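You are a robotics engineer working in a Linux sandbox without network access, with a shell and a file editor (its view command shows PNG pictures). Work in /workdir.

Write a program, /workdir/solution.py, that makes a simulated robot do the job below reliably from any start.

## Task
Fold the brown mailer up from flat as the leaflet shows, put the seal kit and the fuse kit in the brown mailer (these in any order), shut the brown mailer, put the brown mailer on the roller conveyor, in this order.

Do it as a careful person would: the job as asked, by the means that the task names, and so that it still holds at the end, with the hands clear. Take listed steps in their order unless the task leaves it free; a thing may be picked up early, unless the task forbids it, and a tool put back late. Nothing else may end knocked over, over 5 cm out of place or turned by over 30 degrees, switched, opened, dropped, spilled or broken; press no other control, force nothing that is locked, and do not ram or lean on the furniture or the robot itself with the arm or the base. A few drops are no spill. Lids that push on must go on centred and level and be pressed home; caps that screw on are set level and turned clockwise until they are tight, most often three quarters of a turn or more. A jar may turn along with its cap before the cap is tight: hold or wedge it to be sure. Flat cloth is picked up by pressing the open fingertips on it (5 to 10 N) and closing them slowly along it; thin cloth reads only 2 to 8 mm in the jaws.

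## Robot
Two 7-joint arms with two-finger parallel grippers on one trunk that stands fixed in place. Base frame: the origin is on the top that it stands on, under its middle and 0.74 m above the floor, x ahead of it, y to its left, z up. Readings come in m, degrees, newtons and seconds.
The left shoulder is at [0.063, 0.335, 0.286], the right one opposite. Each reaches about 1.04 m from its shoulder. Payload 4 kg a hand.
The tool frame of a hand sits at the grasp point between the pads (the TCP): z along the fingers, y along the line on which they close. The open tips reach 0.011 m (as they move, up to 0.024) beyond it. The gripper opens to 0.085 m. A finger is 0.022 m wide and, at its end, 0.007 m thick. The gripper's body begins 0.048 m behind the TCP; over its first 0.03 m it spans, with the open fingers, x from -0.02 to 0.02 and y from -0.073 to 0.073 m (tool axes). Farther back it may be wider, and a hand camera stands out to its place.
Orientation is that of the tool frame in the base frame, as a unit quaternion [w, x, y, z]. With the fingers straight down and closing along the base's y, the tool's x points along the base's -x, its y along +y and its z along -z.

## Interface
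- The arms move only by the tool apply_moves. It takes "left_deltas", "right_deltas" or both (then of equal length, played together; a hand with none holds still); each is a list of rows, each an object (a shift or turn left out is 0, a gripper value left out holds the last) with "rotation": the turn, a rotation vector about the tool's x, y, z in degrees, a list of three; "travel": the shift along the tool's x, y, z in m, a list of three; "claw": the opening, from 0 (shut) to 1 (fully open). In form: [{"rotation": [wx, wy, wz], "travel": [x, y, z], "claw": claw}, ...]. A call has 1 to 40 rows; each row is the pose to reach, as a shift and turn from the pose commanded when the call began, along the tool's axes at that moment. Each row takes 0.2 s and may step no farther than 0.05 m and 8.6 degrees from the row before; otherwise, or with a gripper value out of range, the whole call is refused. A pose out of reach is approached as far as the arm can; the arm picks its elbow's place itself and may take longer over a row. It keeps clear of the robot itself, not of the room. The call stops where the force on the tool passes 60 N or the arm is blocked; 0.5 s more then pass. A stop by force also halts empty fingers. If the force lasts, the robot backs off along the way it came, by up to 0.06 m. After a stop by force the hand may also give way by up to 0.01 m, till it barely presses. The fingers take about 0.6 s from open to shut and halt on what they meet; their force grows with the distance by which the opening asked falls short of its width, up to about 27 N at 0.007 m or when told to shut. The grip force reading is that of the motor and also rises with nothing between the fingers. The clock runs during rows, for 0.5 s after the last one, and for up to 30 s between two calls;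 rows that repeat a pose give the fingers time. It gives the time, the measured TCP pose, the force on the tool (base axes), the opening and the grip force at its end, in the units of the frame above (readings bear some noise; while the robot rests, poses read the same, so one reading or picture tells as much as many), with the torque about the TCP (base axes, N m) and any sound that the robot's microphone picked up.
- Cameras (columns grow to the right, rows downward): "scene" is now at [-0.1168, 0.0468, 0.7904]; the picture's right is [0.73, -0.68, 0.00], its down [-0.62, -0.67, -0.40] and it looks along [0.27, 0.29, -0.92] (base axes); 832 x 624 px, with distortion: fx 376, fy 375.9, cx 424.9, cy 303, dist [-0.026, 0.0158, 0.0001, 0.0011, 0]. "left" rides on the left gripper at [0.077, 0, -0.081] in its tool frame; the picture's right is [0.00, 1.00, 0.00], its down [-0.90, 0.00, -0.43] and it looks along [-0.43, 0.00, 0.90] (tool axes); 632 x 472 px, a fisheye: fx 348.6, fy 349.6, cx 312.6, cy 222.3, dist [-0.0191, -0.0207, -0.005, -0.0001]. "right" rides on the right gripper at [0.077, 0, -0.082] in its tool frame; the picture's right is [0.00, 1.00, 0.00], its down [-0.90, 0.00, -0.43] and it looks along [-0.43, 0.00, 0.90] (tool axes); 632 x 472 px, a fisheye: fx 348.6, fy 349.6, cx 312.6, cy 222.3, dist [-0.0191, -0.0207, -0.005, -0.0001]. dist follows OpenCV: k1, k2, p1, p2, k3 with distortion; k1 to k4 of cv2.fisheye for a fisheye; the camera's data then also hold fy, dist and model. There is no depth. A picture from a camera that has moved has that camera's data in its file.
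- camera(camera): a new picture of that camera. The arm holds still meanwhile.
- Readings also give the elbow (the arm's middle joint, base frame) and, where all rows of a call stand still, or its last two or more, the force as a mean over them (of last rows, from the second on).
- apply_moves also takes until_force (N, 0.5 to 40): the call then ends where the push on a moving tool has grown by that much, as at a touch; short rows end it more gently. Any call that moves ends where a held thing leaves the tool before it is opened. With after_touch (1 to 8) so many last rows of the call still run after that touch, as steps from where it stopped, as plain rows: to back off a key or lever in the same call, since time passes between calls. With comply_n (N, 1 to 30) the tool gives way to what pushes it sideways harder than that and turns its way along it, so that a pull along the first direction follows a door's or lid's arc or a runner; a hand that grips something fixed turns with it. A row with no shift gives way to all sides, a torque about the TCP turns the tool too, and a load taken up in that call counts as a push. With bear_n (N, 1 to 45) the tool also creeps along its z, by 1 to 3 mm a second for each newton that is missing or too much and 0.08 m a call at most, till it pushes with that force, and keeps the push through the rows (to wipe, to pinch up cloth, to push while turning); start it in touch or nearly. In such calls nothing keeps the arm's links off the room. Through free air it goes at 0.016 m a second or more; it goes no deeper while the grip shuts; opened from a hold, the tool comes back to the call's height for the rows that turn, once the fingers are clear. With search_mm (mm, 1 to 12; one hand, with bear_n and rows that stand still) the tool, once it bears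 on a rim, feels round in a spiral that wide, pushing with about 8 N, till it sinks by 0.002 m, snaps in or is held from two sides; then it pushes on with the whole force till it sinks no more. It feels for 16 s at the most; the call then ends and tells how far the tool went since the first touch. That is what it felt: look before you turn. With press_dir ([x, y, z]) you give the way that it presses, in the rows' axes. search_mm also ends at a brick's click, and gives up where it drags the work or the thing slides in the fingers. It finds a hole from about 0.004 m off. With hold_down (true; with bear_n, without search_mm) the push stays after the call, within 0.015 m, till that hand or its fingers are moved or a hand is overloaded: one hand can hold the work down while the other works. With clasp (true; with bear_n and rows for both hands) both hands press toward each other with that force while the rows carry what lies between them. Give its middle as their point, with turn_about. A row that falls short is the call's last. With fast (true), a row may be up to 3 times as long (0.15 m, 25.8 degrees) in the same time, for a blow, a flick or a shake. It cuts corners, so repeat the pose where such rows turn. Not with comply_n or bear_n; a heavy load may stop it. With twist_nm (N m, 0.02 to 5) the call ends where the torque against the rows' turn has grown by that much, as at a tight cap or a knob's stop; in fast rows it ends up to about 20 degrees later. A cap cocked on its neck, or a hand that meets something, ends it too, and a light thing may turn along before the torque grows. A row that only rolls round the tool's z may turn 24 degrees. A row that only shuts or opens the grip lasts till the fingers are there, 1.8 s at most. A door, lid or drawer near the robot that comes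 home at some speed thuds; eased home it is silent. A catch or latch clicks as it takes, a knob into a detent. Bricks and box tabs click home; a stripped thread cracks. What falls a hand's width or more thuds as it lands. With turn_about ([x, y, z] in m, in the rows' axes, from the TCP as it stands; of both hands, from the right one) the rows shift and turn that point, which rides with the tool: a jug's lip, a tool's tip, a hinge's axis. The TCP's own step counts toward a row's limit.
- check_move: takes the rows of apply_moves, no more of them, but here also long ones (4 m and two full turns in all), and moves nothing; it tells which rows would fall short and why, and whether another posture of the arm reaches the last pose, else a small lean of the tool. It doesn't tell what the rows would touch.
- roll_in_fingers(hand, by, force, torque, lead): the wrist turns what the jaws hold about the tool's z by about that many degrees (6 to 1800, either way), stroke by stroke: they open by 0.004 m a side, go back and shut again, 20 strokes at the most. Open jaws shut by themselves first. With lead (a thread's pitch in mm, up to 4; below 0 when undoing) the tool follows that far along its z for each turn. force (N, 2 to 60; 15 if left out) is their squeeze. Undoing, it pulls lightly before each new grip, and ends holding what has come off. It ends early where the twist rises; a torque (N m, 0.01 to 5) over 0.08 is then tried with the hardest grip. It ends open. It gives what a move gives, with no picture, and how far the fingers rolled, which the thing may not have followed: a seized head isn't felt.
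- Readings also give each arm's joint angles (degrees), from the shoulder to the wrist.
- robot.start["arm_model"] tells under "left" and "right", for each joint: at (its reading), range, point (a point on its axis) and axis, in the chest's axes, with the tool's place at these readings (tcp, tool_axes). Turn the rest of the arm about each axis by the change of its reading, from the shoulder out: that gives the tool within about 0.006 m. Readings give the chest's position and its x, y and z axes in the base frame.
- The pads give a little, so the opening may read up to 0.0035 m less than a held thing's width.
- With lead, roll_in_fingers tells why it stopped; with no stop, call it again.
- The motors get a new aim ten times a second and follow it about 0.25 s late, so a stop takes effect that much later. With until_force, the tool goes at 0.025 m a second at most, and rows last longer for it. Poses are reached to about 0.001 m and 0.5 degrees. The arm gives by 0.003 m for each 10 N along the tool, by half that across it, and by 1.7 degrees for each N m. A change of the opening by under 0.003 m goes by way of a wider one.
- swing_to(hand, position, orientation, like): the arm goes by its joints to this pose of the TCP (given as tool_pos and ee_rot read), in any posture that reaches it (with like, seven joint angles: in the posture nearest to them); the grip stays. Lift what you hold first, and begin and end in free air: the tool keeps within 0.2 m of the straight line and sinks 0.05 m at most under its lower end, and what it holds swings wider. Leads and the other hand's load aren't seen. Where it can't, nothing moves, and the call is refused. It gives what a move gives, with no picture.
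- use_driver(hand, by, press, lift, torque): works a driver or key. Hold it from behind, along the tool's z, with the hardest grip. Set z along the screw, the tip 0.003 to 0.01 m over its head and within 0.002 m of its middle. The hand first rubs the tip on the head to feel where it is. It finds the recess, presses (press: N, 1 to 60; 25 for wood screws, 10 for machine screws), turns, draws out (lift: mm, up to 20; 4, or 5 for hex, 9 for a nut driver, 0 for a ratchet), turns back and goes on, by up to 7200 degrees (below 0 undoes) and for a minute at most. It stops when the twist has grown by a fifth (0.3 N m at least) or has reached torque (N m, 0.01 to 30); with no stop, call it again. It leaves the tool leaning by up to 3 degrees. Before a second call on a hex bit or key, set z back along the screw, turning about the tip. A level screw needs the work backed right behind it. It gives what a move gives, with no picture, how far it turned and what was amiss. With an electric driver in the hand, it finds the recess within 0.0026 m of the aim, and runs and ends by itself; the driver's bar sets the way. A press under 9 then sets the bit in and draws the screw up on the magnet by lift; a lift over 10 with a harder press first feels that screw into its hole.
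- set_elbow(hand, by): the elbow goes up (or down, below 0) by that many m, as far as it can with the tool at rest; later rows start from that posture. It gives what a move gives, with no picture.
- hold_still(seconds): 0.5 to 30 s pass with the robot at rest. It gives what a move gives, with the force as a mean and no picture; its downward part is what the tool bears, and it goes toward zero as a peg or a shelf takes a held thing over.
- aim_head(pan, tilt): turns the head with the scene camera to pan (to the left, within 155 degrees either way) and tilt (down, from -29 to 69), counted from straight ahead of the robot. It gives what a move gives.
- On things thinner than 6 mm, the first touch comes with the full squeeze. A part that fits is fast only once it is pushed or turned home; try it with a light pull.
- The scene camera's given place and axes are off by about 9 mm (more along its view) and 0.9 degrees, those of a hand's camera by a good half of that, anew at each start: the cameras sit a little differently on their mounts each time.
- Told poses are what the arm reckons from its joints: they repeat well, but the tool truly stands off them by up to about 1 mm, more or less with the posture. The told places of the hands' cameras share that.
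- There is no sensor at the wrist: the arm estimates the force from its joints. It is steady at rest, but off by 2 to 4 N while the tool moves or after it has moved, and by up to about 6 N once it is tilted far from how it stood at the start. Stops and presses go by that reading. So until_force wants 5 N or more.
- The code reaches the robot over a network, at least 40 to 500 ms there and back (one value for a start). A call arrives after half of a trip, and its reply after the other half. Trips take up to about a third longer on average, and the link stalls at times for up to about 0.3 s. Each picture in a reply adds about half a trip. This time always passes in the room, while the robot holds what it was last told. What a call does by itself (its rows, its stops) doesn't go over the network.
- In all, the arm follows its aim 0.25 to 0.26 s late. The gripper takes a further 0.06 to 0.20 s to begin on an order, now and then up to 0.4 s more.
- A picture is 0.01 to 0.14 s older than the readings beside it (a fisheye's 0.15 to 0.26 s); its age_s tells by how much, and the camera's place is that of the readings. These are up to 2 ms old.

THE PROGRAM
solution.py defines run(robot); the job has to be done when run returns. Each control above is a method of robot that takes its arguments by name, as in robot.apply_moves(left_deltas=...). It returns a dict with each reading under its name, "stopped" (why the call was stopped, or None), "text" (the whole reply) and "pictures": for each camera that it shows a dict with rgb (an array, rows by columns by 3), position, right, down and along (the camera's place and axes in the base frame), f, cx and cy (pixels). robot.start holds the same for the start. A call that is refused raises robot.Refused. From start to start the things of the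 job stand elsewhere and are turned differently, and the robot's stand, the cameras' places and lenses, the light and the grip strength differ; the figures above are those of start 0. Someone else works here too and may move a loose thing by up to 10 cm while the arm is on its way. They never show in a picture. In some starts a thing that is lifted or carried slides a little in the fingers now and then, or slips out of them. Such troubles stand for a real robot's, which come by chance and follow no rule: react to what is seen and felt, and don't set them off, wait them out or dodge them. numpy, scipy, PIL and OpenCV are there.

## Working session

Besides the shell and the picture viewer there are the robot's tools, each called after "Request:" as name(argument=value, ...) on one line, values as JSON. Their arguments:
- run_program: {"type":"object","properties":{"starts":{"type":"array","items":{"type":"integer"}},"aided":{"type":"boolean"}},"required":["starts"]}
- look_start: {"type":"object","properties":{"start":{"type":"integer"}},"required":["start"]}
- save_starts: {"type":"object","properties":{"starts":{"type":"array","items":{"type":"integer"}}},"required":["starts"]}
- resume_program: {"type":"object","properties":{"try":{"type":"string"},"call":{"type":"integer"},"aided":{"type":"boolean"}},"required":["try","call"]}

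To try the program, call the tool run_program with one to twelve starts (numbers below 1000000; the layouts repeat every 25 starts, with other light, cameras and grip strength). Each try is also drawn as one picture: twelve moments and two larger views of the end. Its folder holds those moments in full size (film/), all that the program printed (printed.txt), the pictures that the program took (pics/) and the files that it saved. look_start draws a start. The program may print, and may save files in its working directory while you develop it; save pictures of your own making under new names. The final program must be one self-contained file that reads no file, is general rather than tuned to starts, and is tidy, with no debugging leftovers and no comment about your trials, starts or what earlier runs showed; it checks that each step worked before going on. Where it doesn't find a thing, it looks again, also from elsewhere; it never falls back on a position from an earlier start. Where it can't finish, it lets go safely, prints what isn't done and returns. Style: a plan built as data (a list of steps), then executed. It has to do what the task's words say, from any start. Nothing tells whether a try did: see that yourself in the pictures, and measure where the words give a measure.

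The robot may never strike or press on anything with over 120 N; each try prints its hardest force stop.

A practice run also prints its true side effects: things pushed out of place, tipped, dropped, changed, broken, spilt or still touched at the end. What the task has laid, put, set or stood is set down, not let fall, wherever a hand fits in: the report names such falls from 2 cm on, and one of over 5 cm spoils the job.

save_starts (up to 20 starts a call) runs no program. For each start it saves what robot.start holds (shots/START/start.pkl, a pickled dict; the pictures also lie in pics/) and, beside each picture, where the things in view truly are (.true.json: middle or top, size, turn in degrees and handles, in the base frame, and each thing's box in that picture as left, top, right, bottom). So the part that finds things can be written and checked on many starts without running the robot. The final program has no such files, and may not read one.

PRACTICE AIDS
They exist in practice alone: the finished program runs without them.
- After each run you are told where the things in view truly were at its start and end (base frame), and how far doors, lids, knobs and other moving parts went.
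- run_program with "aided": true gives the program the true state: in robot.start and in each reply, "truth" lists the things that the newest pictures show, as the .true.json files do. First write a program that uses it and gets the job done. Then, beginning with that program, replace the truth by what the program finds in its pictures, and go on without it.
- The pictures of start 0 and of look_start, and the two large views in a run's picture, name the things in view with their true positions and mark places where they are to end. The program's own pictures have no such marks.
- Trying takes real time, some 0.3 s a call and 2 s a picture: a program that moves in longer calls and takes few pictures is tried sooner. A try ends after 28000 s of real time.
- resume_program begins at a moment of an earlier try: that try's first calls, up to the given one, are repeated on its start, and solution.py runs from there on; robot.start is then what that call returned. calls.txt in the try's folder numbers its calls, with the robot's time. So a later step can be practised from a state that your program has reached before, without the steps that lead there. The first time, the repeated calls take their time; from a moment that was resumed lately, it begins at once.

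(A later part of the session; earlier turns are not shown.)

Request:
run_program(starts=[27,28,69,37,48,57,25,29,40,26], aided=true)

```text
start 27: the program ran to its end; ended at 2053 s after 838 calls; force stops 0; side effects: none; picture: runs/042_start27/film.png
truly, at the start (base frame, m): brown mailer middle [0.007, -0.169, 0.002], turned -101.0 degrees; seal kit middle [0.086, 0.112, 0.009], turned -26.0 degrees; brown mailer inside top [0.011, -0.169, 0.003], turned -101.0 degrees; fuse kit middle [0.235, 0.134, 0.009], turned -106.0 degrees; roller conveyor top [0.165, -0.575, 0.05], turned -90.0 degrees; fourteenth dispatch roller middle [0.366, -0.575, 0.038], turned to 0.0 degrees (shut 0.0, open 360.0); thirteenth dispatch roller middle [0.335, -0.575, 0.038], turned to 0.0 degrees (shut 0.0, open 360.0); twelfth dispatch roller middle [0.304, -0.575, 0.038], turned to 0.0 degrees (shut 0.0, open 360.0); leaflet middle [0.442, -0.133, 0.133], turned -93.0 degrees; eleventh dispatch roller middle [0.273, -0.575, 0.038], turned to 0.0 degrees (shut 0.0, open 360.0); tenth dispatch roller middle [0.242, -0.575, 0.038], turned to 0.0 degrees (shut 0.0, open 360.0); ninth dispatch roller middle [0.211, -0.575, 0.038], turned to 0.0 degrees (shut 0.0, open 360.0); eighth dispatch roller middle [0.18, -0.575, 0.038], turned to 0.0 degrees (shut 0.0, open 360.0); seventh dispatch roller middle [0.149, -0.575, 0.038], turned to 0.0 degrees (shut 0.0, open 360.0); sixth dispatch roller middle [0.118, -0.575, 0.038], turned to 0.0 degrees (shut 0.0, open 360.0); fifth dispatch roller middle [0.087, -0.575, 0.038], turned to 0.0 degrees (shut 0.0, open 360.0)
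truly, at the end (base frame, m): brown mailer left wall top middle [0.18, -0.491, 0.111], turned to 84.1 degrees (shut 90.0, open 0.0); brown mailer back wall middle [0.233, -0.576, 0.081], turned to 91.3 degrees (shut 90.0, open 0.0); brown mailer lid middle [0.18, -0.576, 0.109], turned to 90.4 degrees (shut 90.0, open 0.0); brown mailer left lid wing middle [0.18, -0.501, 0.088], turned to 96.3 degrees (shut 90.0, open 0.0); fourteenth dispatch roller middle [0.366, -0.575, 0.038], turned to 0.0 degrees (shut 0.0, open 360.0); brown mailer left outer wall middle [0.18, -0.487, 0.081], turned to 89.6 degrees (shut 90.0, open 0.0); thirteenth dispatch roller middle [0.335, -0.575, 0.038], turned to 0.0 degrees (shut 0.0, open 360.0); twelfth dispatch roller middle [0.304, -0.575, 0.038], turned to 0.0 degrees (shut 0.0, open 360.0); eleventh dispatch roller middle [0.273, -0.575, 0.038], turned to 0.0 degrees (shut 0.0, open 360.0); tenth dispatch roller middle [0.242, -0.575, 0.038], turned to 0.0 degrees (shut 0.0, open 360.0); brown mailer right wall top middle [0.18, -0.661, 0.11], turned to 92.5 degrees (shut 90.0, open 0.0); ninth dispatch roller middle [0.211, -0.575, 0.038], turned to 2.6 degrees (shut 0.0, open 360.0); brown mailer right inner wall middle [0.18, -0.657, 0.081], turned to 86.8 degrees (shut 90.0, open 0.0); brown mailer front wall middle [0.125, -0.576, 0.081], turned to 88.7 degrees (shut 90.0, open 0.0); eighth dispatch roller middle [0.18, -0.575, 0.038], turned to 1.4 degrees (shut 0.0, open 360.0); brown mailer right outer wall middle [0.18, -0.664, 0.081], turned to 89.5 degrees (shut 90.0, open 0.0)
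truly, parts that move: fourteenth dispatch roller turns from 0 (shut) to 360 (open) degrees: 0 at the start, 0 to 0 on the way, 0 at the end; thirteenth dispatch roller turns from 0 (shut) to 360 (open) degrees: 0 at the start, 0 to 0 on the way, 0 at the end; twelfth dispatch roller turns from 0 (shut) to 360 (open) degrees: 0 at the start, 0 to 0 on the way, 0 at the end; eleventh dispatch roller turns from 0 (shut) to 360 (open) degrees: 0 at the start, 0 to 0 on the way, 0 at the end; tenth dispatch roller turns from 0 (shut) to 360 (open) degrees: 0 at the start, 0 to 0 on the way, 0 at the end; ninth dispatch roller turns from 0 (shut) to 360 (open) degrees: 0 at the start, 0 to 2.6 on the way, 2.6 at the end; eighth dispatch roller turns from 0 (shut) to 360 (open) degrees: 0 at the start, 0 to 1.4 on the way, 1.4 at the end; seventh dispatch roller turns from 0 (shut) to 360 (open) degrees: 0 at the start, 0 to 0.3 on the way, 0.3 at the end
Could not put the seal kit aside: the seal kit did not get there: stopped in row 27 (right hand): the held thing left the tool; the commanded pose is now the measured one.
The mailer is folded, packed, shut and on the conveyor.

start 28: the program ran to its end; ended at 2049 s after 837 calls; force stops 0; side effects: none; picture: runs/042_start28/film.png
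truly, at the start (base frame, m): brown mailer middle [0.033, -0.165, 0.002], turned -100.0 degrees; seal kit middle [0.016, 0.155, 0.009], turned -8.0 degrees; brown mailer inside top [0.037, -0.166, 0.003], turned -100.0 degrees; fuse kit middle [0.182, 0.06, 0.009], turned -37.0 degrees; roller conveyor top [0.165, -0.575, 0.05], turned -90.0 degrees; fourteenth dispatch roller middle [0.366, -0.575, 0.038], turned to 0.0 degrees (shut 0.0, open 360.0); thirteenth dispatch roller middle [0.335, -0.575, 0.038], turned to 0.0 degrees (shut 0.0, open 360.0); twelfth dispatch roller middle [0.304, -0.575, 0.038], turned to 0.0 degrees (shut 0.0, open 360.0); leaflet middle [0.468, -0.208, 0.133], turned -98.0 degrees; eleventh dispatch roller middle [0.273, -0.575, 0.038], turned to 0.0 degrees (shut 0.0, open 360.0); tenth dispatch roller middle [0.242, -0.575, 0.038], turned to 0.0 degrees (shut 0.0, open 360.0); ninth dispatch roller middle [0.211, -0.575, 0.038], turned to 0.0 degrees (shut 0.0, open 360.0); eighth dispatch roller middle [0.18, -0.575, 0.038], turned to 0.0 degrees (shut 0.0, open 360.0); seventh dispatch roller middle [0.149, -0.575, 0.038], turned to 0.0 degrees (shut 0.0, open 360.0); brown mailer tuck flap middle [0.273, -0.208, 0.002], turned to -0.0 degrees (shut 90.0, open 0.0); sixth dispatch roller middle [0.118, -0.575, 0.038], turned to 0.0 degrees (shut 0.0, open 360.0)
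truly, at the end (base frame, m): brown mailer left wall top middle [0.183, -0.491, 0.111], turned to 87.4 degrees (shut 90.0, open 0.0); brown mailer back wall middle [0.237, -0.576, 0.081], turned to 91.3 degrees (shut 90.0, open 0.0); brown mailer lid middle [0.183, -0.576, 0.109], turned to 90.2 degrees (shut 90.0, open 0.0); brown mailer left lid wing middle [0.183, -0.501, 0.088], turned to 95.1 degrees (shut 90.0, open 0.0); brown mailer left outer wall middle [0.183, -0.487, 0.081], turned to 89.5 degrees (shut 90.0, open 0.0); fourteenth dispatch roller middle [0.366, -0.575, 0.038], turned to 0.0 degrees (shut 0.0, open 360.0); thirteenth dispatch roller middle [0.335, -0.575, 0.038], turned to 0.0 degrees (shut 0.0, open 360.0); twelfth dispatch roller middle [0.304, -0.575, 0.038], turned to 0.0 degrees (shut 0.0, open 360.0); eleventh dispatch roller middle [0.273, -0.575, 0.038], turned to 0.0 degrees (shut 0.0, open 360.0); tenth dispatch roller middle [0.242, -0.575, 0.038], turned to 0.0 degrees (shut 0.0, open 360.0); brown mailer right wall top middle [0.183, -0.661, 0.111], turned to 87.8 degrees (shut 90.0, open 0.0); ninth dispatch roller middle [0.211, -0.575, 0.038], turned to 7.6 degrees (shut 0.0, open 360.0); brown mailer right inner wall middle [0.183, -0.657, 0.082], turned to 91.5 degrees (shut 90.0, open 0.0); brown mailer front wall middle [0.129, -0.576, 0.081], turned to 88.9 degrees (shut 90.0, open 0.0); eighth dispatch roller middle [0.18, -0.575, 0.038], turned to 2.4 degrees (shut 0.0, open 360.0); brown mailer right outer wall middle [0.183, -0.664, 0.081], turned to 89.5 degrees (shut 90.0, open 0.0)
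truly, parts that move: fourteenth dispatch roller turns from 0 (shut) to 360 (open) degrees: 0 at the start, 0 to 0 on the way, 0 at the end; thirteenth dispatch roller turns from 0 (shut) to 360 (open) degrees: 0 at the start, 0 to 0 on the way, 0 at the end; twelfth dispatch roller turns from 0 (shut) to 360 (open) degrees: 0 at the start, 0 to 0 on the way, 0 at the end; eleventh dispatch roller turns from 0 (shut) to 360 (open) degrees: 0 at the start, 0 to 0 on the way, 0 at the end; tenth dispatch roller turns from 0 (shut) to 360 (open) degrees: 0 at the start, 0 to 0 on the way, 0 at the end; ninth dispatch roller turns from 0 (shut) to 360 (open) degrees: 0 at the start, 0 to 7.6 on the way, 7.6 at the end; eighth dispatch roller turns from 0 (shut) to 360 (open) degrees: 0 at the start, 0 to 2.4 on the way, 2.4 at the end; seventh dispatch roller turns from 0 (shut) to 360 (open) degrees: 0 at the start, -0.4 to 0 on the way, -0.4 at the end
Could not put the seal kit aside: the fingers came down on the seal kit.
The mailer is folded, packed, shut and on the conveyor.

start 69: the program ran to its end; ended at 1786 s after 810 calls; force stops 0; side effects: none; picture: runs/042_start69/film.png
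truly, at the start (base frame, m): brown mailer middle [0.049, -0.164, 0.002], turned -79.0 degrees; seal kit middle [-0.004, 0.151, 0.009], turned 118.0 degrees; brown mailer inside top [0.053, -0.163, 0.003], turned -79.0 degrees; fuse kit middle [0.161, 0.064, 0.009], turned 106.0 degrees; roller conveyor top [0.165, -0.575, 0.05], turned -90.0 degrees; leaflet middle [0.475, -0.188, 0.133], turned -95.0 degrees; brown mailer tuck flap middle [0.287, -0.116, 0.002], turned to -0.0 degrees (shut 90.0, open 0.0); fourteenth dispatch roller middle [0.366, -0.575, 0.038], turned to 0.0 degrees (shut 0.0, open 360.0); thirteenth dispatch roller middle [0.335, -0.575, 0.038], turned to 0.0 degrees (shut 0.0, open 360.0); brown mailer left lid wing middle [0.192, -0.034, 0.002], turned to 0.0 degrees (shut 90.0, open 0.0); twelfth dispatch roller middle [0.304, -0.575, 0.038], turned to 0.0 degrees (shut 0.0, open 360.0); brown mailer lid middle [0.211, -0.131, 0.002], turned to -0.0 degrees (shut 90.0, open 0.0); eleventh dispatch roller middle [0.273, -0.575, 0.038], turned to 0.0 degrees (shut 0.0, open 360.0); tenth dispatch roller middle [0.242, -0.575, 0.038], turned to 0.0 degrees (shut 0.0, open 360.0); ninth dispatch roller middle [0.211, -0.575, 0.038], turned to 0.0 degrees (shut 0.0, open 360.0); brown mailer right lid wing middle [0.231, -0.227, 0.002], turned to 0.0 degrees (shut 90.0, open 0.0)
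truly, at the end (base frame, m): brown mailer left wall top middle [0.18, -0.49, 0.111], turned to 80.3 degrees (shut 90.0, open 0.0); brown mailer back wall middle [0.233, -0.576, 0.081], turned to 91.3 degrees (shut 90.0, open 0.0); brown mailer lid middle [0.18, -0.576, 0.109], turned to 90.8 degrees (shut 90.0, open 0.0); brown mailer left lid wing middle [0.18, -0.501, 0.087], turned to 96.3 degrees (shut 90.0, open 0.0); fourteenth dispatch roller middle [0.366, -0.575, 0.038], turned to 0.0 degrees (shut 0.0, open 360.0); brown mailer left outer wall middle [0.18, -0.487, 0.081], turned to 89.6 degrees (shut 90.0, open 0.0); thirteenth dispatch roller middle [0.335, -0.575, 0.038], turned to 0.0 degrees (shut 0.0, open 360.0); twelfth dispatch roller middle [0.304, -0.575, 0.038], turned to 0.0 degrees (shut 0.0, open 360.0); eleventh dispatch roller middle [0.273, -0.575, 0.038], turned to 0.0 degrees (shut 0.0, open 360.0); tenth dispatch roller middle [0.242, -0.575, 0.038], turned to 0.0 degrees (shut 0.0, open 360.0); brown mailer right wall top middle [0.179, -0.661, 0.111], turned to 90.7 degrees (shut 90.0, open 0.0); ninth dispatch roller middle [0.211, -0.575, 0.038], turned to -0.2 degrees (shut 0.0, open 360.0); brown mailer right inner wall middle [0.179, -0.657, 0.081], turned to 88.6 degrees (shut 90.0, open 0.0); brown mailer front wall middle [0.125, -0.575, 0.081], turned to 88.8 degrees (shut 90.0, open 0.0); eighth dispatch roller middle [0.18, -0.575, 0.038], turned to -0.8 degrees (shut 0.0, open 360.0); brown mailer right outer wall middle [0.179, -0.664, 0.081], turned to 89.5 degrees (shut 90.0, open 0.0)
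truly, parts that move: brown mailer tuck flap turns from 90 (shut) to 0 (open) degrees: -0 at the start, -0 to 130.3 on the way, 88.3 at the end; fourteenth dispatch roller turns from 0 (shut) to 360 (open) degrees: 0 at the start, 0 to 0 on the way, 0 at the end; thirteenth dispatch roller turns from 0 (shut) to 360 (open) degrees: 0 at the start, 0 to 0 on the way, 0 at the end; brown mailer left lid wing turns from 90 (shut) to 0 (open) degrees: 0 at the start, -0.3 to 168.1 on the way, 96.3 at the end; twelfth dispatch roller turns from 0 (shut) to 360 (open) degrees: 0 at the start, 0 to 0 on the way, 0 at the end; brown mailer lid turns from 90 (shut) to 0 (open) degrees: -0 at the start, -76.1 to 91.2 on the way, 90.8 at the end; eleventh dispatch roller turns from 0 (shut) to 360 (open) degrees: 0 at the start, 0 to 0 on the way, 0 at the end; tenth dispatch roller turns from 0 (shut) to 360 (open) degrees: 0 at the start, 0 to 0 on the way, 0 at the end
The mailer is folded, packed, shut and on the conveyor.

start 37: the program ran to its end; ended at 1655 s after 656 calls; force stops 0; side effects: none; picture: runs/042_start37/film.png
truly, at the start (base frame, m): brown mailer middle [0.085, 0.165, 0.002], turned 122.0 degrees; seal kit middle [0.143, -0.224, 0.009], turned 117.0 degrees; brown mailer inside top [0.082, 0.163, 0.003], turned 122.0 degrees; fuse kit middle [0.191, -0.096, 0.009], turned 31.0 degrees; roller conveyor top [0.035, 0.575, 0.05], turned 90.0 degrees; first dispatch roller middle [0.237, 0.575, 0.038], turned to 0.0 degrees (shut 0.0, open 360.0); second dispatch roller middle [0.206, 0.575, 0.038], turned to 0.0 degrees (shut 0.0, open 360.0); brown mailer left inner wall middle [0.182, 0.009, 0.002], turned to 0.0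 degrees (shut 90.0, open 0.0); brown mailer left front ear middle [0.212, 0.116, 0.002], turned to -0.0 degrees (shut 90.0, open 0.0); brown mailer left wall top middle [0.165, 0.036, 0.002], turned to 0.0 degrees (shut 90.0, open 0.0); third dispatch roller middle [0.175, 0.575, 0.038], turned to 0.0 degrees (shut 0.0, open 360.0); brown mailer left outer wall middle [0.147, 0.064, 0.002], turned to -0.0 degrees (shut 90.0, open 0.0); fourth dispatch roller middle [0.144, 0.575, 0.038], turned to 0.0 degrees (shut 0.0, open 360.0); fifth dispatch roller middle [0.113, 0.575, 0.038], turned to 0.0 degrees (shut 0.0, open 360.0); brown mailer front wall middle [0.156, 0.209, 0.002], turned to 0.0 degrees (shut 90.0, open 0.0); brown mailer left back ear middle [0.073, 0.029, 0.002], turned to 0.0 degrees (shut 90.0, open 0.0)
truly, at the end (base frame, m): roller conveyor top [0.035, 0.575, 0.05], turned 90.0 degrees; brown mailer right wall top middle [0.168, 0.49, 0.111], turned to 88.7 degrees (shut 90.0, open 0.0); brown mailer back wall middle [0.221, 0.576, 0.081], turned to 91.3 degrees (shut 90.0, open 0.0); brown mailer lid middle [0.168, 0.576, 0.109], turned to 90.1 degrees (shut 90.0, open 0.0); brown mailer right lid wing middle [0.168, 0.5, 0.088], turned to 95.1 degrees (shut 90.0, open 0.0); brown mailer right outer wall middle [0.168, 0.487, 0.081], turned to 89.5 degrees (shut 90.0, open 0.0); first dispatch roller middle [0.237, 0.575, 0.038], turned to 0.0 degrees (shut 0.0, open 360.0); brown mailer left wall top middle [0.167, 0.661, 0.111], turned to 90.6 degrees (shut 90.0, open 0.0); second dispatch roller middle [0.206, 0.575, 0.038], turned to -8.9 degrees (shut 0.0, open 360.0); third dispatch roller middle [0.175, 0.575, 0.038], turned to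 -4.3 degrees (shut 0.0, open 360.0); brown mailer left inner wall middle [0.167, 0.657, 0.081], turned to 88.7 degrees (shut 90.0, open 0.0); brown mailer front wall middle [0.112, 0.575, 0.081], turned to 87.5 degrees (shut 90.0, open 0.0); brown mailer left outer wall middle [0.167, 0.664, 0.081], turned to 89.5 degrees (shut 90.0, open 0.0); fourth dispatch roller middle [0.144, 0.575, 0.038], turned to -1.7 degrees (shut 0.0, open 360.0); fifth dispatch roller middle [0.113, 0.575, 0.038], turned to 15.4 degrees (shut 0.0, open 360.0); sixth dispatch roller middle [0.082, 0.575, 0.038], turned to 0.0 degrees (shut 0.0, open 360.0)
truly, parts that move: first dispatch roller turns from 0 (shut) to 360 (open) degrees: 0 at the start, 0 to 0 on the way, 0 at the end; second dispatch roller turns from 0 (shut) to 360 (open) degrees: 0 at the start, -8.9 to 0 on the way, -8.9 at the end; brown mailer left inner wall turns from 90 (shut) to 0 (open) degrees: 0 at the start, 0 to 109.4 on the way, 88.7 at the end; brown mailer left front ear turns from 90 (shut) to 0 (open) degrees: -0 at the start, -54.9 to 150 on the way, 89.5 at the end; brown mailer left wall top turns from 90 (shut) to 0 (open) degrees: 0 at the start, 0 to 97.9 on the way, 90.6 at the end; third dispatch roller turns from 0 (shut) to 360 (open) degrees: 0 at the start, -4.3 to 0 on the way, -4.3 at the end; brown mailer left outer wall turns from 90 (shut) to 0 (open) degrees: -0 at the start, -0 to 90.4 on the way, 89.5 at the end; fourth dispatch roller turns from 0 (shut) to 360 (open) degrees: 0 at the start, -1.7 to 0 on the way, -1.7 at the end
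The mailer is folded, packed, shut and on the conveyor.

start 48: the program ran to its end; ended at 1680 s after 663 calls; force stops 0; side effects: none; picture: runs/042_start48/film.png
truly, at the start (base frame, m): brown mailer middle [0.174, 0.169, 0.002], turned 107.0 degrees; seal kit middle [0.184, -0.19, 0.009], turned -121.0 degrees; brown mailer inside top [0.17, 0.167, 0.003], turned 107.0 degrees; fuse kit middle [0.026, -0.101, 0.009], turned 22.0 degrees; roller conveyor top [0.035, 0.575, 0.05], turned 90.0 degrees; brown mailer left front ear middle [0.284, 0.088, 0.002], turned to -0.0 degrees (shut 90.0, open 0.0); brown mailer left inner wall middle [0.227, -0.007, 0.002], turned to 0.0 degrees (shut 90.0, open 0.0); brown mailer left wall top middle [0.217, 0.024, 0.002], turned to 0.0 degrees (shut 90.0, open 0.0); brown mailer left outer wall middle [0.208, 0.056, 0.002], turned to -0.0 degrees (shut 90.0, open 0.0); first dispatch roller middle [0.237, 0.575, 0.038], turned to 0.0 degrees (shut 0.0, open 360.0); brown mailer front wall middle [0.254, 0.192, 0.002], turned to 0.0 degrees (shut 90.0, open 0.0); second dispatch roller middle [0.206, 0.575, 0.038], turned to 0.0 degrees (shut 0.0, open 360.0); brown mailer left back ear middle [0.127, 0.041, 0.002], turned to 0.0 degrees (shut 90.0, open 0.0); third dispatch roller middle [0.175, 0.575, 0.038], turned to 0.0 degrees (shut 0.0, open 360.0); brown mailer right front ear middle [0.222, 0.296, 0.002], turned to -0.0 degrees (shut 90.0, open 0.0); fourth dispatch roller middle [0.144, 0.575, 0.038], turned to 0.0 degrees (shut 0.0, open 360.0)
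truly, at the end (base frame, m): roller conveyor top [0.035, 0.575, 0.05], turned 90.0 degrees; brown mailer right wall top middle [0.17, 0.49, 0.111], turned to 89.2 degrees (shut 90.0, open 0.0); brown mailer back wall middle [0.223, 0.575, 0.081], turned to 91.3 degrees (shut 90.0, open 0.0); brown mailer lid middle [0.17, 0.575, 0.109], turned to 90.7 degrees (shut 90.0, open 0.0); brown mailer right lid wing middle [0.17, 0.501, 0.087], turned to 96.4 degrees (shut 90.0, open 0.0); brown mailer right outer wall middle [0.17, 0.487, 0.081], turned to 89.5 degrees (shut 90.0, open 0.0); first dispatch roller middle [0.237, 0.575, 0.038], turned to 0.0 degrees (shut 0.0, open 360.0); brown mailer left wall top middle [0.171, 0.661, 0.111], turned to 86.1 degrees (shut 90.0, open 0.0); second dispatch roller middle [0.206, 0.575, 0.038], turned to -0.6 degrees (shut 0.0, open 360.0); third dispatch roller middle [0.175, 0.575, 0.038], turned to -0.1 degrees (shut 0.0, open 360.0); brown mailer left inner wall middle [0.171, 0.657, 0.082], turned to 93.2 degrees (shut 90.0, open 0.0); brown mailer front wall middle [0.115, 0.576, 0.081], turned to 87.3 degrees (shut 90.0, open 0.0); brown mailer left outer wall middle [0.171, 0.664, 0.081], turned to 89.5 degrees (shut 90.0, open 0.0); fourth dispatch roller middle [0.144, 0.575, 0.038], turned to -1.4 degrees (shut 0.0, open 360.0); fifth dispatch roller middle [0.113, 0.575, 0.038], turned to 0.0 degrees (shut 0.0, open 360.0); sixth dispatch roller middle [0.082, 0.575, 0.038], turned to 0.0 degrees (shut 0.0, open 360.0)
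truly, parts that move: brown mailer left front ear turns from 90 (shut) to 0 (open) degrees: -0 at the start, -52.9 to 152.7 on the way, 89.4 at the end; brown mailer left inner wall turns from 90 (shut) to 0 (open) degrees: 0 at the start, 0 to 109.5 on the way, 93.2 at the end; brown mailer left wall top turns from 90 (shut) to 0 (open) degrees: 0 at the start, 0 to 95.3 on the way, 86.1 at the end; brown mailer left outer wall turns from 90 (shut) to 0 (open) degrees: -0 at the start, -0 to 90.4 on the way, 89.5 at the end; first dispatch roller turns from 0 (shut) to 360 (open) degrees: 0 at the start, 0 to 0 on the way, 0 at the end; brown mailer front wall turns from 90 (shut) to 0 (open) degrees: 0 at the start, 0 to 153.2 on the way, 87.3 at the end; second dispatch roller turns from 0 (shut) to 360 (open) degrees: 0 at the start, -0.6 to 0.4 on the way, -0.6 at the end; brown mailer left back ear turns from 90 (shut) to 0 (open) degrees: 0 at the start, -71.1 to 152.8 on the way, 89.4 at the end
The mailer is folded, packed, shut and on the conveyor.

start 57: the program ran to its end; ended at 1581 s after 671 calls; force stops 0; side effects: none; picture: runs/042_start57/film.png
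truly, at the start (base frame, m): brown mailer middle [0.227, 0.272, 0.002], turned 55.0 degrees; seal kit middle [0.286, -0.132, 0.009], turned -98.0 degrees; brown mailer inside top [0.224, 0.274, 0.003], turned 55.0 degrees; fuse kit middle [0.061, -0.151, 0.009], turned -14.0 degrees; roller conveyor top [0.085, 0.625, 0.05], turned 90.0 degrees; first dispatch roller middle [0.287, 0.625, 0.038], turned to 0.0 degrees (shut 0.0, open 360.0); second dispatch roller middle [0.256, 0.625, 0.038], turned to 0.0 degrees (shut 0.0, open 360.0); third dispatch roller middle [0.225, 0.625, 0.038], turned to 0.0 degrees (shut 0.0, open 360.0); fourth dispatch roller middle [0.194, 0.625, 0.038], turned to 0.0 degrees (shut 0.0, open 360.0); brown mailer right inner wall middle [0.333, 0.421, 0.002], turned to 0.0 degrees (shut 90.0, open 0.0); fifth dispatch roller middle [0.163, 0.625, 0.038], turned to 0.0 degrees (shut 0.0, open 360.0); brown mailer right wall top middle [0.314, 0.395, 0.002], turned to 0.0 degrees (shut 90.0, open 0.0); sixth dispatch roller middle [0.132, 0.625, 0.038], turned to 0.0 degrees (shut 0.0, open 360.0); brown mailer left front ear middle [0.232, 0.136, 0.002], turned to -0.0 degrees (shut 90.0, open 0.0); brown mailer front wall middle [0.295, 0.224, 0.002], turned to 0.0 degrees (shut 90.0, open 0.0); brown mailer right outer wall middle [0.296, 0.368, 0.002], turned to -0.0 degrees (shut 90.0, open 0.0)
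truly, at the end (base frame, m): roller conveyor top [0.085, 0.625, 0.05], turned 90.0 degrees; brown mailer right wall top middle [0.182, 0.54, 0.111], turned to 86.4 degrees (shut 90.0, open 0.0); brown mailer right lid wing middle [0.182, 0.55, 0.088], turned to 94.9 degrees (shut 90.0, open 0.0); brown mailer right outer wall middle [0.182, 0.536, 0.081], turned to 89.5 degrees (shut 90.0, open 0.0); brown mailer back wall middle [0.236, 0.625, 0.081], turned to 91.3 degrees (shut 90.0, open 0.0); brown mailer lid middle [0.182, 0.625, 0.109], turned to 89.9 degrees (shut 90.0, open 0.0); first dispatch roller middle [0.287, 0.625, 0.038], turned to 0.0 degrees (shut 0.0, open 360.0); second dispatch roller middle [0.256, 0.625, 0.038], turned to 0.0 degrees (shut 0.0, open 360.0); third dispatch roller middle [0.225, 0.625, 0.038], turned to -5.7 degrees (shut 0.0, open 360.0); brown mailer left wall top middle [0.183, 0.71, 0.111], turned to 84.6 degrees (shut 90.0, open 0.0); fourth dispatch roller middle [0.194, 0.625, 0.038], turned to -3.4 degrees (shut 0.0, open 360.0); brown mailer front wall middle [0.127, 0.625, 0.081], turned to 87.7 degrees (shut 90.0, open 0.0); brown mailer left inner wall middle [0.183, 0.706, 0.082], turned to 94.6 degrees (shut 90.0, open 0.0); fifth dispatch roller middle [0.163, 0.625, 0.038], turned to -2.4 degrees (shut 0.0, open 360.0); brown mailer left outer wall middle [0.183, 0.713, 0.081], turned to 89.6 degrees (shut 90.0, open 0.0); sixth dispatch roller middle [0.132, 0.625, 0.038], turned to -1.7 degrees (shut 0.0, open 360.0)
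truly, parts that move: first dispatch roller turns from 0 (shut) to 360 (open) degrees: 0 at the start, 0 to 0 on the way, 0 at the end; second dispatch roller turns from 0 (shut) to 360 (open) degrees: 0 at the start, 0 to 0 on the way, 0 at the end; third dispatch roller turns from 0 (shut) to 360 (open) degrees: 0 at the start, -5.7 to 0 on the way, -5.7 at the end; fourth dispatch roller turns from 0 (shut) to 360 (open) degrees: 0 at the start, -3.4 to 0 on the way, -3.4 at the end; brown mailer right inner wall turns from 90 (shut) to 0 (open) degrees: 0 at the start, 0 to 105.2 on the way, 92.9 at the end; fifth dispatch roller turns from 0 (shut) to 360 (open) degrees: 0 at the start, -2.4 to 0 on the way, -2.4 at the end; brown mailer right wall top turns from 90 (shut) to 0 (open) degrees: 0 at the start, 0 to 98.6 on the way, 86.4 at the end; sixth dispatch roller turns from 0 (shut) to 360 (open) degrees: 0 at the start, -1.7 to 0 on the way, -1.7 at the end
The mailer is folded, packed, shut and on the conveyor.

start 25: the program ran to its end; ended at 1587 s after 686 calls; force stops 0; side effects: none; picture: runs/042_start25/film.png
truly, at the start (base frame, m): brown mailer middle [0.171, 0.153, 0.002], turned 78.0 degrees; seal kit middle [0.188, -0.173, 0.009], turned 84.0 degrees; brown mailer inside top [0.167, 0.154, 0.003], turned 78.0 degrees; fuse kit middle [0.03, -0.098, 0.009], turned 157.0 degrees; roller conveyor top [0.035, 0.575, 0.05], turned 90.0 degrees; first dispatch roller middle [0.237, 0.575, 0.038], turned to 0.0 degrees (shut 0.0, open 360.0); brown mailer front wall middle [0.252, 0.136, 0.002], turned to 0.0 degrees (shut 90.0, open 0.0); brown mailer left front ear middle [0.228, 0.03, 0.002], turned to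 -0.0 degrees (shut 90.0, open 0.0); second dispatch roller middle [0.206, 0.575, 0.038], turned to 0.0 degrees (shut 0.0, open 360.0); brown mailer right front ear middle [0.274, 0.242, 0.002], turned to -0.0 degrees (shut 90.0, open 0.0); third dispatch roller middle [0.175, 0.575, 0.038], turned to 0.0 degrees (shut 0.0, open 360.0); brown mailer left outer wall middle [0.145, 0.038, 0.002], turned to -0.0 degrees (shut 90.0, open 0.0); fourth dispatch roller middle [0.144, 0.575, 0.038], turned to 0.0 degrees (shut 0.0, open 360.0); brown mailer left wall top middle [0.138, 0.006, 0.002], turned to 0.0 degrees (shut 90.0, open 0.0); brown mailer right inner wall middle [0.21, 0.332, 0.002], turned to 0.0 degrees (shut 90.0, open 0.0); brown mailer left inner wall middle [0.131, -0.026, 0.002], turned to 0.0 degrees (shut 90.0, open 0.0)
truly, at the end (base frame, m): roller conveyor top [0.035, 0.575, 0.05], turned 90.0 degrees; brown mailer right wall top middle [0.171, 0.49, 0.11], turned to 92.8 degrees (shut 90.0, open 0.0); brown mailer back wall middle [0.224, 0.576, 0.081], turned to 91.3 degrees (shut 90.0, open 0.0); brown mailer lid middle [0.171, 0.575, 0.109], turned to 90.5 degrees (shut 90.0, open 0.0); brown mailer right lid wing middle [0.171, 0.5, 0.087], turned to 95.3 degrees (shut 90.0, open 0.0); brown mailer right outer wall middle [0.171, 0.487, 0.081], turned to 89.6 degrees (shut 90.0, open 0.0); first dispatch roller middle [0.237, 0.575, 0.038], turned to 0.0 degrees (shut 0.0, open 360.0); brown mailer left wall top middle [0.17, 0.661, 0.111], turned to 80.6 degrees (shut 90.0, open 0.0); second dispatch roller middle [0.206, 0.575, 0.038], turned to -0.7 degrees (shut 0.0, open 360.0); brown mailer left inner wall middle [0.17, 0.657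, 0.083], turned to 98.6 degrees (shut 90.0, open 0.0); third dispatch roller middle [0.175, 0.575, 0.038], turned to -0.4 degrees (shut 0.0, open 360.0); brown mailer front wall middle [0.115, 0.575, 0.081], turned to 87.5 degrees (shut 90.0, open 0.0); brown mailer left outer wall middle [0.17, 0.664, 0.081], turned to 89.6 degrees (shut 90.0, open 0.0); fourth dispatch roller middle [0.144, 0.575, 0.038], turned to -2.5 degrees (shut 0.0, open 360.0); fifth dispatch roller middle [0.113, 0.575, 0.038], turned to 0.0 degrees (shut 0.0, open 360.0); sixth dispatch roller middle [0.082, 0.575, 0.038], turned to 0.0 degrees (shut 0.0, open 360.0)
truly, parts that move: first dispatch roller turns from 0 (shut) to 360 (open) degrees: 0 at the start, 0 to 0 on the way, 0 at the end; brown mailer front wall turns from 90 (shut) to 0 (open) degrees: 0 at the start, 0 to 152.7 on the way, 87.5 at the end; brown mailer left front ear turns from 90 (shut) to 0 (open) degrees: -0 at the start, -51.4 to 152.3 on the way, 89.5 at the end; second dispatch roller turns from 0 (shut) to 360 (open) degrees: 0 at the start, -0.7 to 0 on the way, -0.7 at the end; brown mailer right front ear turns from 90 (shut) to 0 (open) degrees: -0 at the start, -51.4 to 152.1 on the way, 89.5 at the end; third dispatch roller turns from 0 (shut) to 360 (open) degrees: 0 at the start, -0.4 to 0 on the way, -0.4 at the end; brown mailer left outer wall turns from 90 (shut) to 0 (open) degrees: -0 at the start, -0 to 90.4 on the way, 89.6 at the end; fourth dispatch roller turns from 0 (shut) to 360 (open) degrees: 0 at the start, -2.5 to 0 on the way, -2.5 at the end
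Could not put the fuse kit in the mailer: the fuse kit did not get there: stopped in row 16 (left hand): the held thing left the tool; the commanded pose is now the measured one.
The mailer is folded, packed, shut and on the conveyor.

start 29: the program ran to its end; ended at 1487 s after 663 calls; force stops 0; side effects: none; picture: runs/042_start29/film.png
truly, at the start (base frame, m): brown mailer middle [0.209, 0.224, 0.002], turned 89.0 degrees; seal kit middle [0.023, -0.112, 0.009], turned 112.0 degrees; brown mailer inside top [0.205, 0.224, 0.003], turned 89.0 degrees; fuse kit middle [0.202, -0.207, 0.009], turned 18.0 degrees; roller conveyor top [0.035, 0.575, 0.05], turned 90.0 degrees; first dispatch roller middle [0.237, 0.575, 0.038], turned to 0.0 degrees (shut 0.0, open 360.0); second dispatch roller middle [0.206, 0.575, 0.038], turned to 0.0 degrees (shut 0.0, open 360.0); brown mailer left front ear middle [0.289, 0.114, 0.002], turned to -0.0 degrees (shut 90.0, open 0.0); brown mailer right front ear middle [0.292, 0.331, 0.002], turned to -0.0 degrees (shut 90.0, open 0.0); third dispatch roller middle [0.175, 0.575, 0.038], turned to 0.0 degrees (shut 0.0, open 360.0); brown mailer right inner wall middle [0.211, 0.407, 0.002], turned to 0.0 degrees (shut 90.0, open 0.0); brown mailer right wall top middle [0.211, 0.374, 0.002], turned to 0.0 degrees (shut 90.0, open 0.0); brown mailer left wall top middle [0.207, 0.073, 0.002], turned to 0.0 degrees (shut 90.0, open 0.0); brown mailer left inner wall middle [0.206, 0.041, 0.002], turned to 0.0 degrees (shut 90.0, open 0.0); brown mailer left outer wall middle [0.207, 0.106, 0.002], turned to -0.0 degrees (shut 90.0, open 0.0); fourth dispatch roller middle [0.144, 0.575, 0.038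], turned to 0.0 degrees (shut 0.0, open 360.0)
truly, at the end (base frame, m): roller conveyor top [0.035, 0.575, 0.05], turned 90.0 degrees; brown mailer right wall top middle [0.171, 0.49, 0.11], turned to 91.4 degrees (shut 90.0, open 0.0); brown mailer back wall middle [0.224, 0.576, 0.081], turned to 91.3 degrees (shut 90.0, open 0.0); brown mailer lid middle [0.171, 0.575, 0.109], turned to 90.4 degrees (shut 90.0, open 0.0); brown mailer right lid wing middle [0.172, 0.5, 0.087], turned to 94.8 degrees (shut 90.0, open 0.0); brown mailer right outer wall middle [0.171, 0.487, 0.081], turned to 89.5 degrees (shut 90.0, open 0.0); first dispatch roller middle [0.237, 0.575, 0.038], turned to 0.0 degrees (shut 0.0, open 360.0); brown mailer left wall top middle [0.17, 0.66, 0.11], turned to 92.2 degrees (shut 90.0, open 0.0); second dispatch roller middle [0.206, 0.575, 0.038], turned to -6.3 degrees (shut 0.0, open 360.0); third dispatch roller middle [0.175, 0.575, 0.038], turned to -2.9 degrees (shut 0.0, open 360.0); brown mailer left inner wall middle [0.17, 0.657, 0.081], turned to 87.1 degrees (shut 90.0, open 0.0); brown mailer front wall middle [0.116, 0.575, 0.081], turned to 87.4 degrees (shut 90.0, open 0.0); brown mailer left outer wall middle [0.17, 0.664, 0.081], turned to 89.5 degrees (shut 90.0, open 0.0); fourth dispatch roller middle [0.144, 0.575, 0.038], turned to -0.5 degrees (shut 0.0, open 360.0); fifth dispatch roller middle [0.113, 0.575, 0.038], turned to 0.0 degrees (shut 0.0, open 360.0); sixth dispatch roller middle [0.082, 0.575, 0.038], turned to 0.0 degrees (shut 0.0, open 360.0)
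truly, parts that move: first dispatch roller turns from 0 (shut) to 360 (open) degrees: 0 at the start, 0 to 0 on the way, 0 at the end; second dispatch roller turns from 0 (shut) to 360 (open) degrees: 0 at the start, -6.3 to 0 on the way, -6.3 at the end; brown mailer left front ear turns from 90 (shut) to 0 (open) degrees: -0 at the start, -55 to 152.1 on the way, 89.4 at the end; brown mailer right front ear turns from 90 (shut) to 0 (open) degrees: -0 at the start, -55 to 151.7 on the way, 89.5 at the end; third dispatch roller turns from 0 (shut) to 360 (open) degrees: 0 at the start, -2.9 to 0 on the way, -2.9 at the end; brown mailer right inner wall turns from 90 (shut) to 0 (open) degrees: 0 at the start, 0 to 108.3 on the way, 87.9 at the end; brown mailer right wall top turns from 90 (shut) to 0 (open) degrees: 0 at the start, 0 to 94.9 on the way, 91.4 at the end; brown mailer left wall top turns from 90 (shut) to 0 (open) degrees: 0 at the start, 0 to 95.5 on the way, 92.2 at the end
The mailer is folded, packed, shut and on the conveyor.

start 40: the program ran to its end; ended at 1578 s after 679 calls; force stops 0; side effects: none; picture: runs/042_start40/film.png
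truly, at the start (base frame, m): brown mailer middle [0.21, 0.275, 0.002], turned 86.0 degrees; seal kit middle [0.186, -0.122, 0.009], turned 11.0 degrees; brown mailer inside top [0.206, 0.276, 0.003], turned 86.0 degrees; fuse kit middle [-0.004, -0.131, 0.009], turned 42.0 degrees; roller conveyor top [0.085, 0.625, 0.05], turned 90.0 degrees; first dispatch roller middle [0.287, 0.625, 0.038], turned to 0.0 degrees (shut 0.0, open 360.0); second dispatch roller middle [0.256, 0.625, 0.038], turned to 0.0 degrees (shut 0.0, open 360.0); third dispatch roller middle [0.225, 0.625, 0.038], turned to 0.0 degrees (shut 0.0, open 360.0); fourth dispatch roller middle [0.194, 0.625, 0.038], turned to 0.0 degrees (shut 0.0, open 360.0); fifth dispatch roller middle [0.163, 0.625, 0.038], turned to 0.0 degrees (shut 0.0, open 360.0); brown mailer right inner wall middle [0.224, 0.458, 0.002], turned to 0.0 degrees (shut 90.0, open 0.0); sixth dispatch roller middle [0.132, 0.625, 0.038], turned to 0.0 degrees (shut 0.0, open 360.0); brown mailer left front ear middle [0.284, 0.161, 0.002], turned to -0.0 degrees (shut 90.0, open 0.0); brown mailer right front ear middle [0.3, 0.378, 0.002], turned to -0.0 degrees (shut 90.0, open 0.0); brown mailer right wall top middle [0.221, 0.426, 0.002], turned to 0.0 degrees (shut 90.0, open 0.0); brown mailer left inner wall middle [0.197, 0.093, 0.002], turned to 0.0 degrees (shut 90.0, open 0.0)
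truly, at the end (base frame, m): roller conveyor top [0.085, 0.625, 0.05], turned 90.0 degrees; brown mailer right wall top middle [0.18, 0.541, 0.111], turned to 86.3 degrees (shut 90.0, open 0.0); brown mailer right lid wing middle [0.18, 0.551, 0.088], turned to 95.6 degrees (shut 90.0, open 0.0); brown mailer right outer wall middle [0.18, 0.537, 0.081], turned to 89.5 degrees (shut 90.0, open 0.0); brown mailer back wall middle [0.234, 0.626, 0.081], turned to 91.3 degrees (shut 90.0, open 0.0); brown mailer lid middle [0.181, 0.626, 0.109], turned to 89.9 degrees (shut 90.0, open 0.0); first dispatch roller middle [0.287, 0.625, 0.038], turned to 0.0 degrees (shut 0.0, open 360.0); second dispatch roller middle [0.256, 0.625, 0.038], turned to 0.0 degrees (shut 0.0, open 360.0); third dispatch roller middle [0.225, 0.625, 0.038], turned to -5.4 degrees (shut 0.0, open 360.0); brown mailer left wall top middle [0.18, 0.711, 0.11], turned to 91.2 degrees (shut 90.0, open 0.0); fourth dispatch roller middle [0.194, 0.625, 0.038], turned to -5.7 degrees (shut 0.0, open 360.0); brown mailer front wall middle [0.125, 0.626, 0.081], turned to 88.1 degrees (shut 90.0, open 0.0); fifth dispatch roller middle [0.163, 0.625, 0.038], turned to -3.8 degrees (shut 0.0, open 360.0); brown mailer left inner wall middle [0.18, 0.707, 0.081], turned to 88.1 degrees (shut 90.0, open 0.0); brown mailer left outer wall middle [0.181, 0.714, 0.081], turned to 89.5 degrees (shut 90.0, open 0.0); sixth dispatch roller middle [0.132, 0.625, 0.038], turned to -5.2 degrees (shut 0.0, open 360.0)
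truly, parts that move: first dispatch roller turns from 0 (shut) to 360 (open) degrees: 0 at the start, 0 to 0 on the way, 0 at the end; second dispatch roller turns from 0 (shut) to 360 (open) degrees: 0 at the start, 0 to 0 on the way, 0 at the end; third dispatch roller turns from 0 (shut) to 360 (open) degrees: 0 at the start, -5.4 to 0 on the way, -5.4 at the end; fourth dispatch roller turns from 0 (shut) to 360 (open) degrees: 0 at the start, -5.7 to 0 on the way, -5.7 at the end; fifth dispatch roller turns from 0 (shut) to 360 (open) degrees: 0 at the start, -3.8 to 0 on the way, -3.8 at the end; brown mailer right inner wall turns from 90 (shut) to 0 (open) degrees: 0 at the start, 0 to 110.4 on the way, 93 at the end; sixth dispatch roller turns from 0 (shut) to 360 (open) degrees: 0 at the start, -5.2 to 0 on the way, -5.2 at the end; brown mailer left front ear turns from 90 (shut) to 0 (open) degrees: -0 at the start, -53.7 to 150.3 on the way, 89.5 at the end
The mailer is folded, packed, shut and on the conveyor.

start 26: the program ran to its end; ended at 1464 s after 646 calls; force stops 0; side effects: none; picture: runs/042_start26/film.png
truly, at the start (base frame, m): brown mailer middle [0.204, 0.208, 0.002], turned 114.0 degrees; seal kit middle [0.238, -0.241, 0.009], turned -17.0 degrees; brown mailer inside top [0.2, 0.206, 0.003], turned 114.0 degrees; fuse kit middle [0.256, -0.137, 0.009], turned -140.0 degrees; roller conveyor top [0.085, 0.575, 0.05], turned 90.0 degrees; first dispatch roller middle [0.287, 0.575, 0.038], turned to 0.0 degrees (shut 0.0, open 360.0); second dispatch roller middle [0.256, 0.575, 0.038], turned to 0.0 degrees (shut 0.0, open 360.0); third dispatch roller middle [0.225, 0.575, 0.038], turned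 to 0.0 degrees (shut 0.0, open 360.0); fourth dispatch roller middle [0.194, 0.575, 0.038], turned to 0.0 degrees (shut 0.0, open 360.0); brown mailer left inner wall middle [0.279, 0.041, 0.002], turned to 0.0 degrees (shut 90.0, open 0.0); brown mailer left front ear middle [0.323, 0.143, 0.002], turned to -0.0 degrees (shut 90.0, open 0.0); brown mailer left wall top middle [0.266, 0.071, 0.002], turned to 0.0 degrees (shut 90.0, open 0.0); brown mailer left outer wall middle [0.252, 0.101, 0.002], turned to -0.0 degrees (shut 90.0, open 0.0); fifth dispatch roller middle [0.163, 0.575, 0.038], turned to 0.0 degrees (shut 0.0, open 360.0); sixth dispatch roller middle [0.132, 0.575, 0.038], turned to 0.0 degrees (shut 0.0, open 360.0); brown mailer left back ear middle [0.174, 0.075, 0.002], turned to 0.0 degrees (shut 90.0, open 0.0)
truly, at the end (base frame, m): roller conveyor top [0.085, 0.575, 0.05], turned 90.0 degrees; brown mailer right wall top middle [0.18, 0.49, 0.111], turned to 88.6 degrees (shut 90.0, open 0.0); brown mailer back wall middle [0.233, 0.575, 0.081], turned to 91.3 degrees (shut 90.0, open 0.0); brown mailer lid middle [0.18, 0.575, 0.109], turned to 90.7 degrees (shut 90.0, open 0.0); brown mailer right lid wing middle [0.181, 0.499, 0.087], turned to 94.0 degrees (shut 90.0, open 0.0); brown mailer right outer wall middle [0.18, 0.486, 0.081], turned to 89.5 degrees (shut 90.0, open 0.0); first dispatch roller middle [0.287, 0.575, 0.038], turned to 0.0 degrees (shut 0.0, open 360.0); second dispatch roller middle [0.256, 0.575, 0.038], turned to 0.0 degrees (shut 0.0, open 360.0); third dispatch roller middle [0.225, 0.575, 0.038], turned to 0.4 degrees (shut 0.0, open 360.0); brown mailer left wall top middle [0.179, 0.66, 0.111],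 turned to 86.7 degrees (shut 90.0, open 0.0); fourth dispatch roller middle [0.194, 0.575, 0.038], turned to 0.7 degrees (shut 0.0, open 360.0); brown mailer left inner wall middle [0.179, 0.656, 0.082], turned to 92.6 degrees (shut 90.0, open 0.0); brown mailer front wall middle [0.124, 0.575, 0.081], turned to 87.1 degrees (shut 90.0, open 0.0); brown mailer left outer wall middle [0.179, 0.663, 0.081], turned to 89.5 degrees (shut 90.0, open 0.0); fifth dispatch roller middle [0.163, 0.575, 0.038], turned to 3.5 degrees (shut 0.0, open 360.0); sixth dispatch roller middle [0.132, 0.575, 0.038], turned to 2.8 degrees (shut 0.0, open 360.0)
truly, parts that move: first dispatch roller turns from 0 (shut) to 360 (open) degrees: 0 at the start, 0 to 0 on the way, 0 at the end; second dispatch roller turns from 0 (shut) to 360 (open) degrees: 0 at the start, 0 to 0 on the way, 0 at the end; third dispatch roller turns from 0 (shut) to 360 (open) degrees: 0 at the start, 0 to 0.4 on the way, 0.4 at the end; fourth dispatch roller turns from 0 (shut) to 360 (open) degrees: 0 at the start, 0 to 1 on the way, 0.7 at the end; brown mailer left inner wall turns from 90 (shut) to 0 (open) degrees: 0 at the start, 0 to 110.5 on the way, 92.6 at the end; brown mailer left front ear turns from 90 (shut) to 0 (open) degrees: -0 at the start, -55.7 to 151.8 on the way, 89.5 at the end; brown mailer left wall top turns from 90 (shut) to 0 (open) degrees: 0 at the start, 0 to 93.1 on the way, 86.7 at the end; brown mailer left outer wall turns from 90 (shut) to 0 (open) degrees: -0 at the start, -0 to 90.4 on the way, 89.5 at the end
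The mailer is folded, packed, shut and on the conveyor.
```

```bash
cd /workdir
for d in runs/042_*; do echo "## ${d#runs/042_}"; grep -E "BAD|FALSE|EXPECT|  !|REFUSED|AGAIN|  stop|Trace" $d/log.txt | cut -c1-175; done
```

```text
## start25
   857   stop stopped in row 3 (left hand): the held thing left the tool; the commanded pose is now the measured one roll_side:967<fold_side:1002
  1285   BADFOLD w- 110 95
  1313   stop stopped in row 16 (left hand): the held thing left the tool; the commanded pose is now the measured one carry:1294<move_kit:1302<pack_kit:1335
  1313   EXPECT the fuse kit did not get there: stopped in row 16 (left hand): the held thing left the tool; the commanded pose is now the measured one carry:1295<move_kit:130
  1328 == #564 put the fuse kit in the mailer  AGAIN
  1474   stop stopped in row 6 (left hand): the held thing left the tool; the commanded pose is now the measured one shut_lid:1105
  1475   stop stopped in row 1 (left hand): the held thing left the tool; the commanded pose is now the measured one shut_lid:1105
  1521   BADFOLD lid 110 91
  1521   BADFOLD tuck 75 88
## start26
   987   BADFOLD r+ 100 89
  1356   stop stopped in row 4 (left hand): the held thing left the tool; the commanded pose is now the measured one shut_lid:1105
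  1399   BADFOLD lid 110 91
  1399   BADFOLD tuck 74 88
## start27
   200   stop stopped in row 27 (right hand): the held thing left the tool; the commanded pose is now the measured one carry:1294<move_kit:1302<park_kit:1321
   200   EXPECT the seal kit did not get there: stopped in row 27 (right hand): the held thing left the tool; the commanded pose is now the measured one carry:1295<move_kit:13
   218 == #94 put the seal kit aside  AGAIN
   966   EXPECT the mailer is not where it was confirm:705<_confirm:1610<hold:814<fold_ears:923
   966   FALSE ALARM
   979   EXPECT the mailer is not where it was confirm:705<_confirm:1610<hold:818<fold_ears:923
   979   FALSE ALARM
  1037   BADFOLD fe+ -10 86
  1037   BADFOLD be+ 100 89
  1982   BADFOLD lid 120 91
  1982   BADFOLD tuck 74 89
## start28
   222   EXPECT the fingers came down on the seal kit move_kit:1299<park_kit:1321
   240 == #108 put the seal kit aside  AGAIN
  1241   stop stopped in row 3 (left hand): the held thing left the tool; the commanded pose is now the measured one roll_side:967<fold_side:1002
  1978   BADFOLD lid 108 91
  1978   BADFOLD tuck 74 89
## start29
   816   stop stopped in row 3 (left hand): the held thing left the tool; the commanded pose is now the measured one roll_side:967<fold_side:1002
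  1164   BADFOLD w+ 110 95
  1236   BADFOLD r+ 102 92
  1236   BADFOLD w- 110 94
  1381   stop stopped in row 4 (left hand): the held thing left the tool; the commanded pose is now the measured one shut_lid:1105
  1423   BADFOLD lid 108 91
  1423   BADFOLD tuck 73 89
## start37
   908   stop stopped in row 9 (left hand): the held thing left the tool; the commanded pose is now the measured one roll_side:964<fold_side:1002
  1126   BADFOLD r+ 100 89
  1376   BADFOLD w- 110 95
  1583   BADFOLD lid 110 91
  1583   BADFOLD tuck 74 89
## start40
  1245   BADFOLD w+ 110 96
  1510   BADFOLD lid 110 91
  1510   BADFOLD tuck 75 89
## start48
   970   BADFOLD r- 100 86
  1097   stop stopped in row 3 (right hand): the held thing left the tool; the commanded pose is now the measured one roll_side:967<fold_side:1002
  1140   BADFOLD r+ 100 89
  1312   BADFOLD w+ 110 98
  1560   stop stopped in row 3 (left hand): the held thing left the tool; the commanded pose is now the measured one shut_lid:1105
  1608   BADFOLD lid 102 91
  1608   BADFOLD tuck 76 88
## start57
  1085   BADFOLD r+ 100 86
  1318   BADFOLD w- 110 95
  1511   BADFOLD lid 110 90
  1511   BADFOLD tuck 74 89
## start69
  1681   stop stopped in row 4 (left hand): the held thing left the tool; the commanded pose is now the measured one shut_lid:1105
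  1723   BADFOLD lid 109 91
  1723   BADFOLD tuck 73 88
```

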